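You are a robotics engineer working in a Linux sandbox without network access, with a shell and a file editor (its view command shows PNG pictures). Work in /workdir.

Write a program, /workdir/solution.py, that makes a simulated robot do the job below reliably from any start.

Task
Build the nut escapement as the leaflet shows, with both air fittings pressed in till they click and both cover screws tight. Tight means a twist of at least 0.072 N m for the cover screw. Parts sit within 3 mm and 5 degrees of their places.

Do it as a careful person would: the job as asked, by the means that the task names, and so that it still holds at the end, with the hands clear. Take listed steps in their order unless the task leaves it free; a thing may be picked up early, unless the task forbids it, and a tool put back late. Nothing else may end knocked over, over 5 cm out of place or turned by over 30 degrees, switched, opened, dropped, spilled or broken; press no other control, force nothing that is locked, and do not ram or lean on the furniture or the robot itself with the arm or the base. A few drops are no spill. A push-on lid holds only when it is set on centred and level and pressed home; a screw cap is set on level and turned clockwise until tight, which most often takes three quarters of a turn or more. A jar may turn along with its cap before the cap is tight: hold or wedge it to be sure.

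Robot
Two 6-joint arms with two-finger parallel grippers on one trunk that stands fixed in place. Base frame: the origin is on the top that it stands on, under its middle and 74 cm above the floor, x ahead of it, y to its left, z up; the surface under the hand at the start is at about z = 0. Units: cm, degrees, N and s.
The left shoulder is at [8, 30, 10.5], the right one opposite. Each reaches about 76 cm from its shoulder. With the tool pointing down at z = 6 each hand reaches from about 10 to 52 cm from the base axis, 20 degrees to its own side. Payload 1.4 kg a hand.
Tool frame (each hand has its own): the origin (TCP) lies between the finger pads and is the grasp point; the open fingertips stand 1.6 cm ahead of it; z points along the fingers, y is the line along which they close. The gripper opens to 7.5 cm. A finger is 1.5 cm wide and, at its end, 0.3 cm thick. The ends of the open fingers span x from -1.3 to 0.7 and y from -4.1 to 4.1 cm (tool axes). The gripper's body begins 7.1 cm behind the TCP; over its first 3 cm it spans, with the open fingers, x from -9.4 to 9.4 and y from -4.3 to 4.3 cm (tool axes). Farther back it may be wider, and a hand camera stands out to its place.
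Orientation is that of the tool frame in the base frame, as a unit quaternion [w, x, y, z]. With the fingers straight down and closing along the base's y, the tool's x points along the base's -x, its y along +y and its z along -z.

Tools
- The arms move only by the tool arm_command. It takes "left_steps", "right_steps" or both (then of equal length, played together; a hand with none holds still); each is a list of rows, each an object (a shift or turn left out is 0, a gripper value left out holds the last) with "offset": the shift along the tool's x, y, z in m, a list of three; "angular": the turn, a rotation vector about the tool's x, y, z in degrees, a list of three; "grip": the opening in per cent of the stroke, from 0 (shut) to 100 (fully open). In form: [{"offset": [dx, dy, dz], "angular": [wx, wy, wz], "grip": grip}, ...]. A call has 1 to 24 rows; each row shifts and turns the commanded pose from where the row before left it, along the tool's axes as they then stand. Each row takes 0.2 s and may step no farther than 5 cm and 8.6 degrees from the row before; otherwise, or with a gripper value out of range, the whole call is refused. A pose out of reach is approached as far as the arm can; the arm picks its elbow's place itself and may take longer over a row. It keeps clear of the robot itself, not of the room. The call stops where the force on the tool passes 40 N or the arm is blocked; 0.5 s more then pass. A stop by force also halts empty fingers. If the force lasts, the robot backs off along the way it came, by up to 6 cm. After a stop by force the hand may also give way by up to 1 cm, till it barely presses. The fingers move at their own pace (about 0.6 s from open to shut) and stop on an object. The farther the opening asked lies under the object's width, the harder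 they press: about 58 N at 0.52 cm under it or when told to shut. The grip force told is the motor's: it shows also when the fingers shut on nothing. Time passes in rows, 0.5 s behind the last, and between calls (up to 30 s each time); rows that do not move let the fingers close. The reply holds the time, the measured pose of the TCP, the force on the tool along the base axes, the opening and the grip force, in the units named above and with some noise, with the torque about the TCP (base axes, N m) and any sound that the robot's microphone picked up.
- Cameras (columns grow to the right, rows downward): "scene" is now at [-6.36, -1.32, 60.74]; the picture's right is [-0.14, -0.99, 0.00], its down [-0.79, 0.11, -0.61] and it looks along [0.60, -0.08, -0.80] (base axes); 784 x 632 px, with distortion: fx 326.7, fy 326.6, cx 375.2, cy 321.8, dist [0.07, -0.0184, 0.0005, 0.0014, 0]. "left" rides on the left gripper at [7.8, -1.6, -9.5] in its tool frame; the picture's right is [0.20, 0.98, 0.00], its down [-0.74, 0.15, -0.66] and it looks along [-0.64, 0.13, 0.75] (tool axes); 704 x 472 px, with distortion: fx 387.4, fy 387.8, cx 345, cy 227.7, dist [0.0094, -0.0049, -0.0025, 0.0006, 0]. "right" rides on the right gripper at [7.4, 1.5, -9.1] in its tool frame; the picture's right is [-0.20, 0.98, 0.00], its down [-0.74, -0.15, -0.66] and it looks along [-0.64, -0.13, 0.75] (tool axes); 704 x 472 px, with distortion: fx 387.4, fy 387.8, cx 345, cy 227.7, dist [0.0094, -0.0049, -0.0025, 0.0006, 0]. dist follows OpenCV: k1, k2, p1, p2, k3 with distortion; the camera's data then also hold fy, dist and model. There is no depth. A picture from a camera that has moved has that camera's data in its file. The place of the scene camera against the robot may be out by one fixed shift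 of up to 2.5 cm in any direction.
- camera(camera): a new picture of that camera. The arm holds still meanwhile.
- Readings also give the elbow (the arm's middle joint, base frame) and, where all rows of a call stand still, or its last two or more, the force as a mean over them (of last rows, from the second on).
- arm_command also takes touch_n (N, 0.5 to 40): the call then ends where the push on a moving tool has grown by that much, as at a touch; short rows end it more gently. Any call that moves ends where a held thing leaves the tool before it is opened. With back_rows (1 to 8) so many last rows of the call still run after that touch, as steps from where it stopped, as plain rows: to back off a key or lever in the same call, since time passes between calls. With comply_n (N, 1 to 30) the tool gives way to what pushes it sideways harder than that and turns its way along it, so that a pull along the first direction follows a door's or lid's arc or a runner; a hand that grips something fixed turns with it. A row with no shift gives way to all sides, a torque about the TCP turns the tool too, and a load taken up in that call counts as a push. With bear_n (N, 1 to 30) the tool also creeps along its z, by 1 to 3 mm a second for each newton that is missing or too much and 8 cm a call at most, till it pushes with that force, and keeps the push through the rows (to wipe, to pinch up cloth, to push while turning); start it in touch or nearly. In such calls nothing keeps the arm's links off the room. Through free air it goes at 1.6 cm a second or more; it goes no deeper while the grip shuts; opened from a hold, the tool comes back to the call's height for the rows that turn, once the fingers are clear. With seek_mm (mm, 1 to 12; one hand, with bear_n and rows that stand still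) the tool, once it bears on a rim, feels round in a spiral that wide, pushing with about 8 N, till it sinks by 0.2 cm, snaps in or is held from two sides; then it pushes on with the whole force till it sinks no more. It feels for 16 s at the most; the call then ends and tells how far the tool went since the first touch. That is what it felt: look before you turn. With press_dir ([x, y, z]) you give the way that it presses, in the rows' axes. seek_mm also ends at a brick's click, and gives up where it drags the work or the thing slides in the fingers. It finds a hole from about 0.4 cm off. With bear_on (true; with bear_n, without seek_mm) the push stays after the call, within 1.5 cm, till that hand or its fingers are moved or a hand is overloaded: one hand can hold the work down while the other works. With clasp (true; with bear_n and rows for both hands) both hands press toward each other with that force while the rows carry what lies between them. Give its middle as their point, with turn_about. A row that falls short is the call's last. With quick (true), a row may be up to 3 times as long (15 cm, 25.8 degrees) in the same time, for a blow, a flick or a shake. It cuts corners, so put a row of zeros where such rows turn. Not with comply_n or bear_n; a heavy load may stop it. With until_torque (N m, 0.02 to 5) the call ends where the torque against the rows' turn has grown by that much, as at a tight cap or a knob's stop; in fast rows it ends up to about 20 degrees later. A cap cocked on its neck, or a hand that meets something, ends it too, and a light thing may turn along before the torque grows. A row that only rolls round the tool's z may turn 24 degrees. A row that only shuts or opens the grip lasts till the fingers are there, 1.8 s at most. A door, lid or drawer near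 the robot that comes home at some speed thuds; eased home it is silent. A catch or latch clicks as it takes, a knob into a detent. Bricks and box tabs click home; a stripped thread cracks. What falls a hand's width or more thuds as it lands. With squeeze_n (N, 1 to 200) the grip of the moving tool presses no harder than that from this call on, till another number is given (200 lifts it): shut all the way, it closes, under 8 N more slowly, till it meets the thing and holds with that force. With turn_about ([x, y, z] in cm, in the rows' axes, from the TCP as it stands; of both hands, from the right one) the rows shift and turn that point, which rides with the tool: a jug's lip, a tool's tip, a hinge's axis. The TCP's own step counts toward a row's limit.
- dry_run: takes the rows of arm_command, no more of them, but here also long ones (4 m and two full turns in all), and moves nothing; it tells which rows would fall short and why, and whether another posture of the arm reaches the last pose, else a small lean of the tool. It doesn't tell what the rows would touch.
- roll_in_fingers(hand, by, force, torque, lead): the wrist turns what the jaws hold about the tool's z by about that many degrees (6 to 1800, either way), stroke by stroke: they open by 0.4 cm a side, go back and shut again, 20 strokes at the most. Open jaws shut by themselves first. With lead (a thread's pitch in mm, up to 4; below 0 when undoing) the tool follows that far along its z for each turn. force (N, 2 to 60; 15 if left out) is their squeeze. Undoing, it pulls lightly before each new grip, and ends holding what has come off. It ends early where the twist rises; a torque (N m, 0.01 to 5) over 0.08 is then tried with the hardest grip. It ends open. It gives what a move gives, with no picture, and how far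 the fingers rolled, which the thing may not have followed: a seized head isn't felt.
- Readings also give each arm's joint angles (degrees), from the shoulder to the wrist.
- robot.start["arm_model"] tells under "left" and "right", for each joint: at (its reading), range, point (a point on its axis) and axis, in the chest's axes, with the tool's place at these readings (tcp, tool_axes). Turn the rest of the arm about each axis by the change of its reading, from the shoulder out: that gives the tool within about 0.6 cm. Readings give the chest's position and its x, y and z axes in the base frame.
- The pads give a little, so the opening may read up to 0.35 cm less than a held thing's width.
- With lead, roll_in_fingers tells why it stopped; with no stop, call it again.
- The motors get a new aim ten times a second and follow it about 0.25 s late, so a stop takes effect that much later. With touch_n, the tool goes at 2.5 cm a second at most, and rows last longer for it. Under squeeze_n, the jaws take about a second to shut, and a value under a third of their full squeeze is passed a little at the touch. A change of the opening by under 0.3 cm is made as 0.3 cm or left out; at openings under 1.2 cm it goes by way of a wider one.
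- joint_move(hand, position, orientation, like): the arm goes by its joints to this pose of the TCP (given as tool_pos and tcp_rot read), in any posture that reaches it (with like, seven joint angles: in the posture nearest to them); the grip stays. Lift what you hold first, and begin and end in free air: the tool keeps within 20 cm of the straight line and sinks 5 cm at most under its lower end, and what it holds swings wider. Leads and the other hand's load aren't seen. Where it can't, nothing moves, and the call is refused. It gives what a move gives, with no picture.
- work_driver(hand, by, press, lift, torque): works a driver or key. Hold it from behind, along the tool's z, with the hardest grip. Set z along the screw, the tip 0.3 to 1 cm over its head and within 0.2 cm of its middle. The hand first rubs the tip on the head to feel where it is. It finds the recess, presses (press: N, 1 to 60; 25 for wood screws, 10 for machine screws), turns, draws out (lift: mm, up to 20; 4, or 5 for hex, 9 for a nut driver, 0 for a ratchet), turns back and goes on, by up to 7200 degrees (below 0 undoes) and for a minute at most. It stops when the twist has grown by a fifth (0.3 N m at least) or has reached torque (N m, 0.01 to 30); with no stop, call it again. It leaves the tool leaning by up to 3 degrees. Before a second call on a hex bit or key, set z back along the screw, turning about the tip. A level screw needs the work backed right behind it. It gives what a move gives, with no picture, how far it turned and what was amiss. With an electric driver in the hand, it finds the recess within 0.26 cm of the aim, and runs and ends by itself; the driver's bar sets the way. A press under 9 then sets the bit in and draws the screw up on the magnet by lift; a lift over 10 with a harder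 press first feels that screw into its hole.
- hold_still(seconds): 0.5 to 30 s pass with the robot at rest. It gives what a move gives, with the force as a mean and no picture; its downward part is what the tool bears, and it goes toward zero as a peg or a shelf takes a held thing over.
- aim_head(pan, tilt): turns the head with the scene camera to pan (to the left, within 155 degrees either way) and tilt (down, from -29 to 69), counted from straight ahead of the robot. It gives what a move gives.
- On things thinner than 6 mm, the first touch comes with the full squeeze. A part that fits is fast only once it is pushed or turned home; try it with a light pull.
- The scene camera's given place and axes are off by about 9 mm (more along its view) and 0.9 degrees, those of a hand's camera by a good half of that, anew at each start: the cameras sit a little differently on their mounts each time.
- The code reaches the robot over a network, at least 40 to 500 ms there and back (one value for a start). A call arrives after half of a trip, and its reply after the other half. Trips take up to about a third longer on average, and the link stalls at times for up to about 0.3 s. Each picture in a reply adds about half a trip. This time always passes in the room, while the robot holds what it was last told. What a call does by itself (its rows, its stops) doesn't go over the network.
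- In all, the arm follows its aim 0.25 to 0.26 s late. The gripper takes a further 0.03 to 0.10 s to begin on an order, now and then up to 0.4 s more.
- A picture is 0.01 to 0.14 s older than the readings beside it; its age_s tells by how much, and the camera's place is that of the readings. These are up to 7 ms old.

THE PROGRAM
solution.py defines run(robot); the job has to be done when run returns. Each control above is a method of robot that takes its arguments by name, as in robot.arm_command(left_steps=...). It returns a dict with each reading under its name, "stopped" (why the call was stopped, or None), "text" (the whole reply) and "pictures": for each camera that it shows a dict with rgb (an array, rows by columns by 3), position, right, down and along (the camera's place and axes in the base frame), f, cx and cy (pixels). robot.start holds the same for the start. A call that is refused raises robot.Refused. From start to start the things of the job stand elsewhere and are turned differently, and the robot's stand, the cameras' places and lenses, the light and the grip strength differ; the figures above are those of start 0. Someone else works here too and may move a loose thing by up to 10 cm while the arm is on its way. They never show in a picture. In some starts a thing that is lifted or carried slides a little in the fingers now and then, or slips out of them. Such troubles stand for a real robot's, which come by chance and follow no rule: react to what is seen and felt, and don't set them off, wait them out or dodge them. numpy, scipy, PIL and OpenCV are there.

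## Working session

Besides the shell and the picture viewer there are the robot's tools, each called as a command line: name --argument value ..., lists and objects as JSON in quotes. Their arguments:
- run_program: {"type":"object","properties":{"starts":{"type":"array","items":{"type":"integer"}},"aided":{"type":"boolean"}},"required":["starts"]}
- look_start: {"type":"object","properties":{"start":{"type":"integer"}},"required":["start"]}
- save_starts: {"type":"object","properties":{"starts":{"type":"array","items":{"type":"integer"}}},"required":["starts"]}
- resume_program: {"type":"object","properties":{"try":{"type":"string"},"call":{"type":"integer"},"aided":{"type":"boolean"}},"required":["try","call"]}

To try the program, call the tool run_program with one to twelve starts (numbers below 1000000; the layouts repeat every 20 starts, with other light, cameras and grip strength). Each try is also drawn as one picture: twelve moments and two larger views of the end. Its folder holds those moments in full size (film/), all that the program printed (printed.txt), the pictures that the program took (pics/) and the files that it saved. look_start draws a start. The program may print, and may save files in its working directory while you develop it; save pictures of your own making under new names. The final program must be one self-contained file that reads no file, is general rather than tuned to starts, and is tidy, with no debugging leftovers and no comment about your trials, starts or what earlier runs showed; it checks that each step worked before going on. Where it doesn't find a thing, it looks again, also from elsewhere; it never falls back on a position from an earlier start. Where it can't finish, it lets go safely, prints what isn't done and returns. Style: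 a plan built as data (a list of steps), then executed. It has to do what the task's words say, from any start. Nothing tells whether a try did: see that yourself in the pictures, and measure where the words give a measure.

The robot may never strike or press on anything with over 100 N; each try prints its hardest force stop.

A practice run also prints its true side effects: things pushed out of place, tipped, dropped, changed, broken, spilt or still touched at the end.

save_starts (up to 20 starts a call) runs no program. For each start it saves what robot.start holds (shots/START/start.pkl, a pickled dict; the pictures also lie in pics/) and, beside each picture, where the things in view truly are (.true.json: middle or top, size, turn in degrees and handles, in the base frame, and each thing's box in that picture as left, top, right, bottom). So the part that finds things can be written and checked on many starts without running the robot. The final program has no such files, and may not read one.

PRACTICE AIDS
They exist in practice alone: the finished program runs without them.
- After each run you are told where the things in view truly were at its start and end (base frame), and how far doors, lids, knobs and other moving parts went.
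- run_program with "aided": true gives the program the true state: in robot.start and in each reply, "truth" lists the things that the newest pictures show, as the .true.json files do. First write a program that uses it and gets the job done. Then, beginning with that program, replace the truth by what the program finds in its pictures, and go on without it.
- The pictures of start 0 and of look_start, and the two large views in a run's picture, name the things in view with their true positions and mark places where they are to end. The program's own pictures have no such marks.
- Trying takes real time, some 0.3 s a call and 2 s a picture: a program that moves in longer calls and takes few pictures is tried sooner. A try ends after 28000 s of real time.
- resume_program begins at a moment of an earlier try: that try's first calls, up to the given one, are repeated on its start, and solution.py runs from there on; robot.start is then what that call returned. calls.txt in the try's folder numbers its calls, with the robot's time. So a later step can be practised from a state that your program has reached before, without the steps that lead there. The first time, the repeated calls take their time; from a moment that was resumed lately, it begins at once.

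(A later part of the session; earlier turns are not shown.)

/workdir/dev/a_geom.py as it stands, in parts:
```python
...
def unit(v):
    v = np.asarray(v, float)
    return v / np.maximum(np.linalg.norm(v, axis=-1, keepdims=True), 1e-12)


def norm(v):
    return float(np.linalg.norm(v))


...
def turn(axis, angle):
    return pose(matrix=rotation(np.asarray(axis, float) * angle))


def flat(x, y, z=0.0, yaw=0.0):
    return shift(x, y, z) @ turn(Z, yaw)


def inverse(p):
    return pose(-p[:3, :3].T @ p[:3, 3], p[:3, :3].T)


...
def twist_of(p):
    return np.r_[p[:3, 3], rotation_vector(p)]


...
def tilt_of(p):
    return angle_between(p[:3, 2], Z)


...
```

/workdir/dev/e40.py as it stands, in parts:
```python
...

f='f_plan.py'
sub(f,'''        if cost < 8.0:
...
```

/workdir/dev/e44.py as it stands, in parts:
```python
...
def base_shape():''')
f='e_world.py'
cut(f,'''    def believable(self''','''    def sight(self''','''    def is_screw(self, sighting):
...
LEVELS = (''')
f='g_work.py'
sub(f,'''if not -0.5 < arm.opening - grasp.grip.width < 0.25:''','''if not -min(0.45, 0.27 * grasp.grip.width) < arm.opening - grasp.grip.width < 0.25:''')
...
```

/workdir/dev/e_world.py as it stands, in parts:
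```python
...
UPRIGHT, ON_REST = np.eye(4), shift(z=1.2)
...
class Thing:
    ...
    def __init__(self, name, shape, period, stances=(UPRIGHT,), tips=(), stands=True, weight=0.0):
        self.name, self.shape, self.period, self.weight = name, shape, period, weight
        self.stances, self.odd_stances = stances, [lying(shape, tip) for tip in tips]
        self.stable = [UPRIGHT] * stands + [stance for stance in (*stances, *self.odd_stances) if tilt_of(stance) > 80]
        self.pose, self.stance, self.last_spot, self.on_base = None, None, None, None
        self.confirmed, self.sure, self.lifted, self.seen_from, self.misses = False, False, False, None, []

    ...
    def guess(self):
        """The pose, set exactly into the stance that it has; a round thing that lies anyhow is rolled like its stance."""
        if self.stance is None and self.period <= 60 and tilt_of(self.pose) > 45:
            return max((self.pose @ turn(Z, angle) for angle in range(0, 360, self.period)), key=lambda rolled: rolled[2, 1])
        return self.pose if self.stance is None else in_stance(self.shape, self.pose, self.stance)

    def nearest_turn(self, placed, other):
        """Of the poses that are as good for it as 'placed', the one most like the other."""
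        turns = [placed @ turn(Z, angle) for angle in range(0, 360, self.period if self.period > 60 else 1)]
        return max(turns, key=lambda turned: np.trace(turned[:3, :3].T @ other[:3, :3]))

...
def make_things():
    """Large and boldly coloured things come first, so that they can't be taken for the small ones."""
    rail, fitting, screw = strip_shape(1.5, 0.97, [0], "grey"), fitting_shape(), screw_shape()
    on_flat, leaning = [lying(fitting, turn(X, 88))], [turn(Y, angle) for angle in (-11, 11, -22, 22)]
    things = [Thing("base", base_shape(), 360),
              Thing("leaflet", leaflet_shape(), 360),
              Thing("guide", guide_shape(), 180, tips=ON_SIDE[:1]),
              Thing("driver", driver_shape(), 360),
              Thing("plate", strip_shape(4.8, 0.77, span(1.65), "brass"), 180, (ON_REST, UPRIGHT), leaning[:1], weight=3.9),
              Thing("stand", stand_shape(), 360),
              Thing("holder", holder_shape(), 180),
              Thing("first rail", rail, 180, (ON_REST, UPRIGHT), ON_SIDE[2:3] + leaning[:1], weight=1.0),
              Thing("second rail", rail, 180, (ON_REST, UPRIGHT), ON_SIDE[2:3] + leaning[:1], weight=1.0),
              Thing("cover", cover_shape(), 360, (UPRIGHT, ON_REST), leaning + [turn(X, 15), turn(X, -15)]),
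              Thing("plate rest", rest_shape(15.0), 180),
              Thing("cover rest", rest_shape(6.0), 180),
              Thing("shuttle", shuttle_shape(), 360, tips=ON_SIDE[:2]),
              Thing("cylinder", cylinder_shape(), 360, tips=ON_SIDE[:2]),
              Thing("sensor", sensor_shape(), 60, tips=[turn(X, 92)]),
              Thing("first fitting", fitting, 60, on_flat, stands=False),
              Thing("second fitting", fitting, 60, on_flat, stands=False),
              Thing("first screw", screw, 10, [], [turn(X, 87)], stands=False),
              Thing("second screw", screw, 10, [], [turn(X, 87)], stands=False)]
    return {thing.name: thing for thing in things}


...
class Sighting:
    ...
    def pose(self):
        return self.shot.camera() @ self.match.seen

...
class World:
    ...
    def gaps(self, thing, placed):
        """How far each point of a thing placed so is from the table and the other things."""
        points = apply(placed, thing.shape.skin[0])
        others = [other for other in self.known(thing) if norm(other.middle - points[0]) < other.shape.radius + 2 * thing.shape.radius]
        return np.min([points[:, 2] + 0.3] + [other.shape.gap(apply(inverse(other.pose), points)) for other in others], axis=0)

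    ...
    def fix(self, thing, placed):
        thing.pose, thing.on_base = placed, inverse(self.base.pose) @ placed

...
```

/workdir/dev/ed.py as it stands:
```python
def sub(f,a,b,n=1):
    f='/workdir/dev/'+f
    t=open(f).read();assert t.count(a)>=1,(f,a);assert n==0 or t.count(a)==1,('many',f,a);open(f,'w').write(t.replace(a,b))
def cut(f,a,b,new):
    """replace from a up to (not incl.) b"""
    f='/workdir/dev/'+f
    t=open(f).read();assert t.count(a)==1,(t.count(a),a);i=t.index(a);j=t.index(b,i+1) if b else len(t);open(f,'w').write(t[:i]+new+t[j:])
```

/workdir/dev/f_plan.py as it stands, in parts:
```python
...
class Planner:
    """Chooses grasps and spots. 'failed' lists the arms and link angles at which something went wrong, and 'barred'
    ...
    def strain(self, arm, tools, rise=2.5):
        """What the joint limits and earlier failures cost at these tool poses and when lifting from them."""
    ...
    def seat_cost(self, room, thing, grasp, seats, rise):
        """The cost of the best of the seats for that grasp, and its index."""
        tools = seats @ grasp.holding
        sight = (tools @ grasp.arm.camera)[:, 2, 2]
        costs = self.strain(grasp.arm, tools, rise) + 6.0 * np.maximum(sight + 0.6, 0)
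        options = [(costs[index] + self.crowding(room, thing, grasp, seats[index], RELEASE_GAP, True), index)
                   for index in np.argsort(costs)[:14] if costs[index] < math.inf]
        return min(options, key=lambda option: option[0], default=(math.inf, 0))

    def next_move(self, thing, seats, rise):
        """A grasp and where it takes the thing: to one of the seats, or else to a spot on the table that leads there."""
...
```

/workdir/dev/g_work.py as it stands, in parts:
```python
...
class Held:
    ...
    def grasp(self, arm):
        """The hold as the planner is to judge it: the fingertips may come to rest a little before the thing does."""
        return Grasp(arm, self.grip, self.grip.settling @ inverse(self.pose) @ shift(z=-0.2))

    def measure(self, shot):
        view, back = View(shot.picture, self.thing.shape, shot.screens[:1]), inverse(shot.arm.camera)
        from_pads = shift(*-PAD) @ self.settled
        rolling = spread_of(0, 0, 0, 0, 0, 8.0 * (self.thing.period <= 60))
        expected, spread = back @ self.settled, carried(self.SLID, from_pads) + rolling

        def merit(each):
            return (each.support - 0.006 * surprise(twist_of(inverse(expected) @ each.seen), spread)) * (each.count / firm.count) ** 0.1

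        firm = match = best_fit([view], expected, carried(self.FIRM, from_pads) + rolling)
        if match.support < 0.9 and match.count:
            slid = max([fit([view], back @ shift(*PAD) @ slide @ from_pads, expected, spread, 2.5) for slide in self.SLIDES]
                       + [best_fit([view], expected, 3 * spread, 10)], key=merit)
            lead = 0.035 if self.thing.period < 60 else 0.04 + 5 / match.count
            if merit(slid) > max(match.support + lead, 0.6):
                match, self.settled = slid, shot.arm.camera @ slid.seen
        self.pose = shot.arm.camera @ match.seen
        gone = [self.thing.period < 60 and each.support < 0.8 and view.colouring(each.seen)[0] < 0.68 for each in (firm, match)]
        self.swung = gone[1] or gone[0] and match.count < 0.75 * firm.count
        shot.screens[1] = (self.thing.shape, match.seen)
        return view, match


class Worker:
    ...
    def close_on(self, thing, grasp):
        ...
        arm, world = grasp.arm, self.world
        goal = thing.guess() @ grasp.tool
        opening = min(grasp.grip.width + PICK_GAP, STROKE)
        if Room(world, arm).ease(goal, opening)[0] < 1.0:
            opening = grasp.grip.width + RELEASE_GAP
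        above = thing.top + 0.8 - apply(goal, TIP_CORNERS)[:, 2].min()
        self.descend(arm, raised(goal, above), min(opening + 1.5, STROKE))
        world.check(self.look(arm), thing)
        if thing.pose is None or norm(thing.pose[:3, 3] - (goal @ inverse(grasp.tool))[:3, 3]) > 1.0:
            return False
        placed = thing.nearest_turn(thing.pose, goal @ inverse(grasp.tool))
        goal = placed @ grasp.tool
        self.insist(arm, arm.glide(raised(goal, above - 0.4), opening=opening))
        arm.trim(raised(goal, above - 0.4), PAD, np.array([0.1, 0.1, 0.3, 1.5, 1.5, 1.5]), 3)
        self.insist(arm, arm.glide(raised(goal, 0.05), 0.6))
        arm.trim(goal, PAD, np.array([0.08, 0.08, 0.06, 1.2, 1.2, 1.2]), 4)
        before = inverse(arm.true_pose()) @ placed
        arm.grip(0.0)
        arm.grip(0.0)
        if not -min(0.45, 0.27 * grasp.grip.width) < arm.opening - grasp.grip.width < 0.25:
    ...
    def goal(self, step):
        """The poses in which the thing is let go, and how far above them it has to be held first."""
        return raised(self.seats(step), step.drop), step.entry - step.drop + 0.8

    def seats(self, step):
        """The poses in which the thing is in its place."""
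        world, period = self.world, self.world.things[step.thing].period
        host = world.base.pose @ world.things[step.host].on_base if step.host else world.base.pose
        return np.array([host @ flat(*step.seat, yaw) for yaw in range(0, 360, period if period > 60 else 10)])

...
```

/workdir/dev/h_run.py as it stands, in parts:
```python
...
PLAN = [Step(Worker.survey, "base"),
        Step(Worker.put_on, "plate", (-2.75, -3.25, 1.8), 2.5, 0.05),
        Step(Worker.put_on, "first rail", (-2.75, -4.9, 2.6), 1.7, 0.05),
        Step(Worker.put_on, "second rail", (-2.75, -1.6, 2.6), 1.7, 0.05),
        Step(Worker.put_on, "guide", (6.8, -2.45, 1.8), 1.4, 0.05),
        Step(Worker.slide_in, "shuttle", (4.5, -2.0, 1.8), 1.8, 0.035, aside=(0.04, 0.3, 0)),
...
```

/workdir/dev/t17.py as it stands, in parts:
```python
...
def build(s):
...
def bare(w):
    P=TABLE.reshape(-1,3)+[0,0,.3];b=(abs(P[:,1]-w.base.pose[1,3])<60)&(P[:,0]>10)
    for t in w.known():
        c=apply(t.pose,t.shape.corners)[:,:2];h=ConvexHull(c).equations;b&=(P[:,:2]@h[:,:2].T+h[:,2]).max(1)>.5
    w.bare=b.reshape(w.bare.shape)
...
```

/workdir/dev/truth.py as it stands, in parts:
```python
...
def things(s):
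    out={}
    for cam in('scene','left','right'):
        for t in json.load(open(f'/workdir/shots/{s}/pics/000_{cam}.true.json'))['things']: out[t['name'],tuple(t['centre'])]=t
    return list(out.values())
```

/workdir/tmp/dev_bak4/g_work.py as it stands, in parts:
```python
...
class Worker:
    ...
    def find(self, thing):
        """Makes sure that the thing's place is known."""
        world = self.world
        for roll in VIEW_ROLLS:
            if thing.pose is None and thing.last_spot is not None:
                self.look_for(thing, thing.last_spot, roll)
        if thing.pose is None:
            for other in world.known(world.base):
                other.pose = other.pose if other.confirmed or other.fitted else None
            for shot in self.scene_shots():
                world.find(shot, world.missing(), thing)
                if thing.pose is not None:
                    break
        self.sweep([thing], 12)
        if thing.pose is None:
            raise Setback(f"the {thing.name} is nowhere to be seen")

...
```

View /workdir/tmp/a.png

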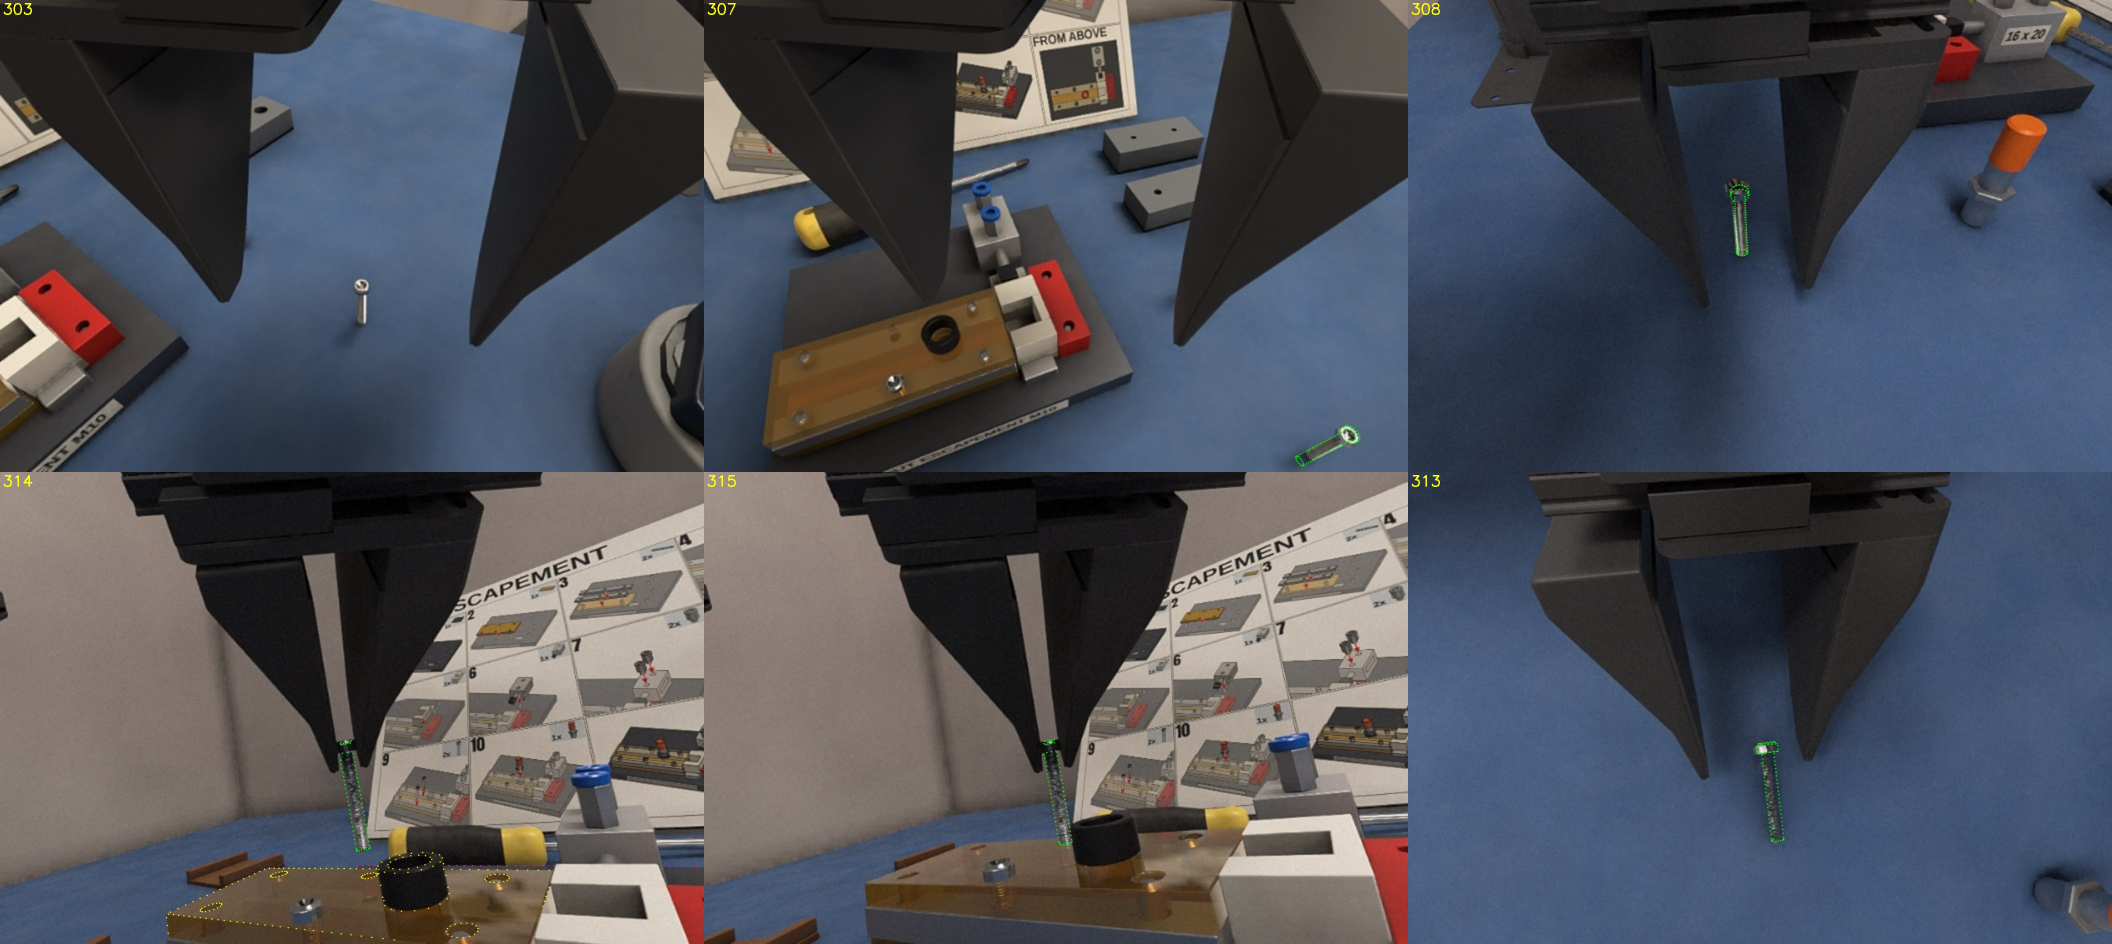

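```bash
cd /workdir/dev; cat > e45.py <<'E'
from ed import *
f='e_world.py'
sub(f,'''screw, 10, [], [turn(X, 87)], stands=False)''','''screw, 10, [], [UPRIGHT, turn(X, 87)])''',0)
sub(f,'''self.name, self.shape, self.period, self.weight = name, shape, period, weight''','''self.name, self.shape, self.period, self.stands, self.weight = name, shape, period, stands, weight''')
f='f_plan.py'
sub(f,'''        costs = self.strain(grasp.arm, tools, rise) + 6.0 * np.maximum(sight + 0.6, 0)
''','''        costs = self.strain(grasp.arm, tools, rise) + 6.0 * np.maximum(sight + 0.6, 0)
        if thing.period <= 60 and thing.stands:
            costs += 40.0 * (tools[:, 2, 2] > -0.85) + 40.0 * (tools[:, 2, 2] > -0.58)
''')
sub(f,'''        """The cost of the best of the seats for that grasp, and its index."""''','''        """The cost of the best of the seats for that grasp, and its index. A slim thing is hard to aim from the side."""''')
f='g_work.py'
sub(f,'''        if thing.pose is None or norm(thing.pose[:3, 3] - (goal @ inverse(grasp.tool))[:3, 3]) > 1.0:
            return False
        placed = thing.nearest_turn(thing.pose, goal @ inverse(grasp.tool))
''','''        if thing.pose is None:
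            return False
        placed = thing.nearest_turn(thing.pose, goal @ inverse(grasp.tool))
        change = twist_of(grasp.tool @ inverse(goal) @ placed)
        if norm(change[:3]) > 1.0 or norm(change[3:]) > 15.0:
            return False
''')
sub(f,'''            lead = 0.035 if self.thing.period < 60 else 0.04 + 5 / match.count
''','''            sideways = abs(unit(expected[:3, 3]) @ expected[:3, 2]) < 0.55
            lead = 0.035 + 0.1 * sideways if self.thing.period < 60 else 0.04 + 5 / match.count
''')
E
python3 e45.py; cat t17.py | head -30; cat > t78.py <<'E'
from t17 import *
from h_run import *
import sys
rng=np.random.default_rng(int(sys.argv[2]));name=sys.argv[1].replace('2','second ')
for it in range(int(sys.argv[3])):
    lay=int(rng.integers(20));B=build(lay);k=Worker.__new__(Worker);k.world=w=B;k.planner=Planner(w);k.arms=w.arms
    for step in PLAN[1:]:
        if step.thing==name: break
        t=w.things[step.thing];w.fix(t,k.seats(step)[0])
    th=w.things[name];by=w.base.pose[1,3];lie=[s for s in th.stable if tilt_of(s)>45][0]
    while True:
        top=rng.random()<.25
        P=flat(*(rng.uniform((25,by-9),(40,by+9)) if top else rng.uniform((18,by-28),(44,by+28))),1.8*top,rng.uniform(0,360))@lie
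        g=w.gaps(th,P)
        if -.05<g.min()<.1 and np.sort(g)[len(g)//2]>.1 or not top and g.min()>.25: break
    th.pose,th.stance=P,None;bare(w);out=[];t0=time.time()
    for _ in range(4):
        g,spot,final=k.planner.next_move(th,*k.goal(step))
        if g is None: out.append('NONE');break
        out.append('%s%.0f>%s'%(g.arm.side[0],tilt_of(th.guess()@g.tool@turn(X,180)),('SEAT%.0f'%tilt_of(spot@g.tool@turn(X,180))) if final else 'up' if tilt_of(spot)<10 else 'lie'))
        if final: break
        th.pose,th.stance=spot,None;k.planner.reluctance+=4;bare(w)
    print(lay,P[:3,3].round(),'top'*int(top),*out,'%.0fs'%(time.time()-t0),flush=True)
E
(python3 t78.py sensor 1 14 > ../tmp/r1.txt 2>&1 &); timeout 500 python3 t78.py 2screw 0 20; cat ../tmp/r1.txt
```

```text
from mock import *
from f_plan import *
from truth import things
import sys
SEAT={'plate':((-2.75,-3.25,1.8),3.3),'first rail':((-2.75,-4.9,2.6),2.5),'second rail':((-2.75,-1.6,2.6),2.5),'guide':((6.8,-2.45,1.8),2.2),'shuttle':((4.5,-2,1.8),2.6),'cylinder':((4.5,4.75,1.8),2),
'first fitting':((4.5,3.45,3.8),1.6),'second fitting':((4.5,6.05,3.8),1.6),'cover':((-2.75,-3.25,3.6),1.65),'first screw':((-2.75,-4.9,1.85),3.35),'second screw':((-2.75,-1.6,1.85),3.35),'sensor':((-.15,-3.25,3.7),2.4)}
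YB={}
def build(s):
    st=pickle.load(open(f'/workdir/shots/{s}/start.pkl','rb'));w=World(Rob(st));T=things(s);used=set()
    for th in w.things.values():
        for i,t in enumerate(T):
            if t['name']==tname(th.name) and i not in used:
                used.add(i)
                if 'fitting' in th.name:
                    th.stance=th.stances[0];P=turn(Z,t['yaw']+90)@th.stance;th.pose=shift(*(np.array(t['centre'])-apply(P,th.shape.middle))*[1,1,0])@P
                else:
                    th.pose=truth_pose(t,th)
                    if t['tilt']>3: th.pose[2,3]=1.2
                    th.stance=shift(z=th.pose[2,3])
                break
    if w.base.pose is None:
        y=w.things['stand'].pose[1,3]+23.7 if w.things['stand'].pose is not None else 2.2
        w.base.pose=flat(w.things['stand'].pose[0,3]-5.2,y,yaw=-90)
    if w.things['leaflet'].pose is None: w.things['leaflet'].pose=flat(66.5,w.base.pose[1,3],yaw=-90)
    return w
def bare(w):
    P=TABLE.reshape(-1,3)+[0,0,.3];b=(abs(P[:,1]-w.base.pose[1,3])<60)&(P[:,0]>10)
    for t in w.known():
        c=apply(t.pose,t.shape.corners)[:,:2];h=ConvexHull(c).equations;b&=(P[:,:2]@h[:,:2].T+h[:,2]).max(1)>.5
    w.bare=b.reshape(w.bare.shape)
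17 [ 19. -25.   0.]  r30>lie l37>up l10>SEAT10 29s
12 [34.  5.  0.]  l40>up r10>SEAT10 26s
11 [18. 32.  0.]  l10>lie l37>up l10>SEAT10 24s
18 [23. 43.  0.]  l37>up l10>SEAT10 18s
1 [ 19. -29.   0.]  r37>lie l37>up r10>SEAT10 30s
5 [22.  5.  0.]  l40>up r10>SEAT10 27s
7 [ 41. -18.   0.]  r10>lie l37>up r10>SEAT10 29s
6 [37.  2.  2.] top l10>lie l37>up l10>SEAT10 32s
15 [ 24. -23.   0.]  r0>lie l37>up l10>SEAT10 29s
17 [34. 10.  2.] top l37>up l10>SEAT10 27s
9 [ 43. -20.   0.]  NONE 1s
19 [39. -4.  0.]  r10>lie l37>up r10>SEAT10 27s
17 [19. 15.  0.]  l10>lie l37>up l10>SEAT10 27s
16 [ 36. -12.   2.] top l37>up r10>SEAT10 26s
2 [20. 16.  0.]  l0>lie l37>up l10>SEAT10 29s
10 [29. 28.  0.]  l37>up l10>SEAT10 26s
15 [43. -5.  0.]  NONE 1s
5 [19. 10.  0.]  l37>up r10>SEAT10 27s
17 [36. 27.  0.]  l0>lie l37>up l10>SEAT10 27s
16 [43. 13.  0.]  l10>lie r37>up r10>SEAT10 27s
9 [36.  8.  3.] top l0>lie l43>up l10>SEAT10 47s
10 [ 23. -11.   1.]  r43>up l10>SEAT10 49s
1 [43. 18.  1.]  l10>lie l43>up r10>SEAT10 47s
5 [ 25. -27.   1.]  r43>up r10>SEAT10 42s
8 [19.  4.  1.]  l43>up l10>SEAT10 49s
10 [35.  9.  3.] top NONE 3s
16 [37.  0.  3.] top l10>lie l43>up r10>SEAT10 52s
5 [40. 13.  1.]  l43>up r10>SEAT10 44s
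12 [24.  0.  1.]  l43>up r10>SEAT10 42s
5 [22. -9.  1.]  l10>lie r43>up r10>SEAT10 46s
15 [19. 12.  1.]  r43>up l10>SEAT10 47s
```

```bash
cd /workdir/dev; ls; wc -l *.py | tail -1; wc -l a_geom.py b_shape.py c_vision.py d_arm.py e_world.py f_plan.py g_work.py h_run.py x_debug.py; cat b.sh
```

```text
a_geom.py
b.sh
b_shape.py
ba.py
build.py
c_vision.py
d_arm.py
dbg.py
e1.py
e2.py
e3.py
e40.py
e41.py
e42.py
e43.py
e44.py
e45.py
e_world.py
ed.py
f_plan.py
fake.py
g_work.py
h_run.py
kin0.py
lf.sh
lg.sh
m_base.py
m_fing.py
m_fing2.py
m_p2.py
m_parts.py
mo.py
mock.py
mont.py
mv.py
mv0.py
p1.py
p2.py
p3.py
p4.py
p5.py
p6.py
p7.py
p_lean.py
parse4.py
q1.py
reach.py
rect.py
rs.py
st.py
t1.py
t10.py
t11.py
t12.py
t13.py
t14.py
t15.py
t16.py
t17.py
t18.py
t19.py
t2.py
t20.py
t21.py
t22.py
t23.py
t24.py
t25.py
t3.py
t30.py
t31.py
t32.py
t33.py
t34.py
t35.py
t36.py
t37.py
t38.py
t39.py
t4.py
t40.py
t41.py
t42.py
t43.py
t44.py
t45.py
t46.py
t47.py
t48.py
t49.py
t5.py
t50.py
t51.py
t52.py
t53.py
t54.py
t55.py
t56.py
t57.py
t58.py
t59.py
t6.py
t60.py
t61.py
t62.py
t63.py
t64.py
t65.py
t66.py
t67.py
t68.py
t69.py
t7.py
t70.py
t71.py
t72.py
t73.py
t74.py
t75.py
t76.py
t77.py
t78.py
t8.py
t9.py
truth.py
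vis0.py
x_debug.py
  5673 total
    96 a_geom.py
   301 b_shape.py
   324 c_vision.py
   346 d_arm.py
   480 e_world.py
   321 f_plan.py
   599 g_work.py
    52 h_run.py
    91 x_debug.py
  2610 total
cd /workdir/dev; python3 build.py a_geom b_shape c_vision d_arm e_world f_plan g_work h_run x_debug "$@"; cd /workdir/tmp; python3 -c "
import sys;sys.path.insert(0,'..');import solution"
```

```bash
cd /workdir/dev; (time python3 fake.py 0 0 3 16) 2>&1 | tail -15
```

```text
The escapement is built.
0 t 1055 calls 528 cpu 18
The escapement is built.
3 t 1096 calls 546 cpu 23
The escapement is built.
16 t 1159 calls 572 cpu 24

real	1m5.839s
user	1m4.914s
sys	0m0.197s
```

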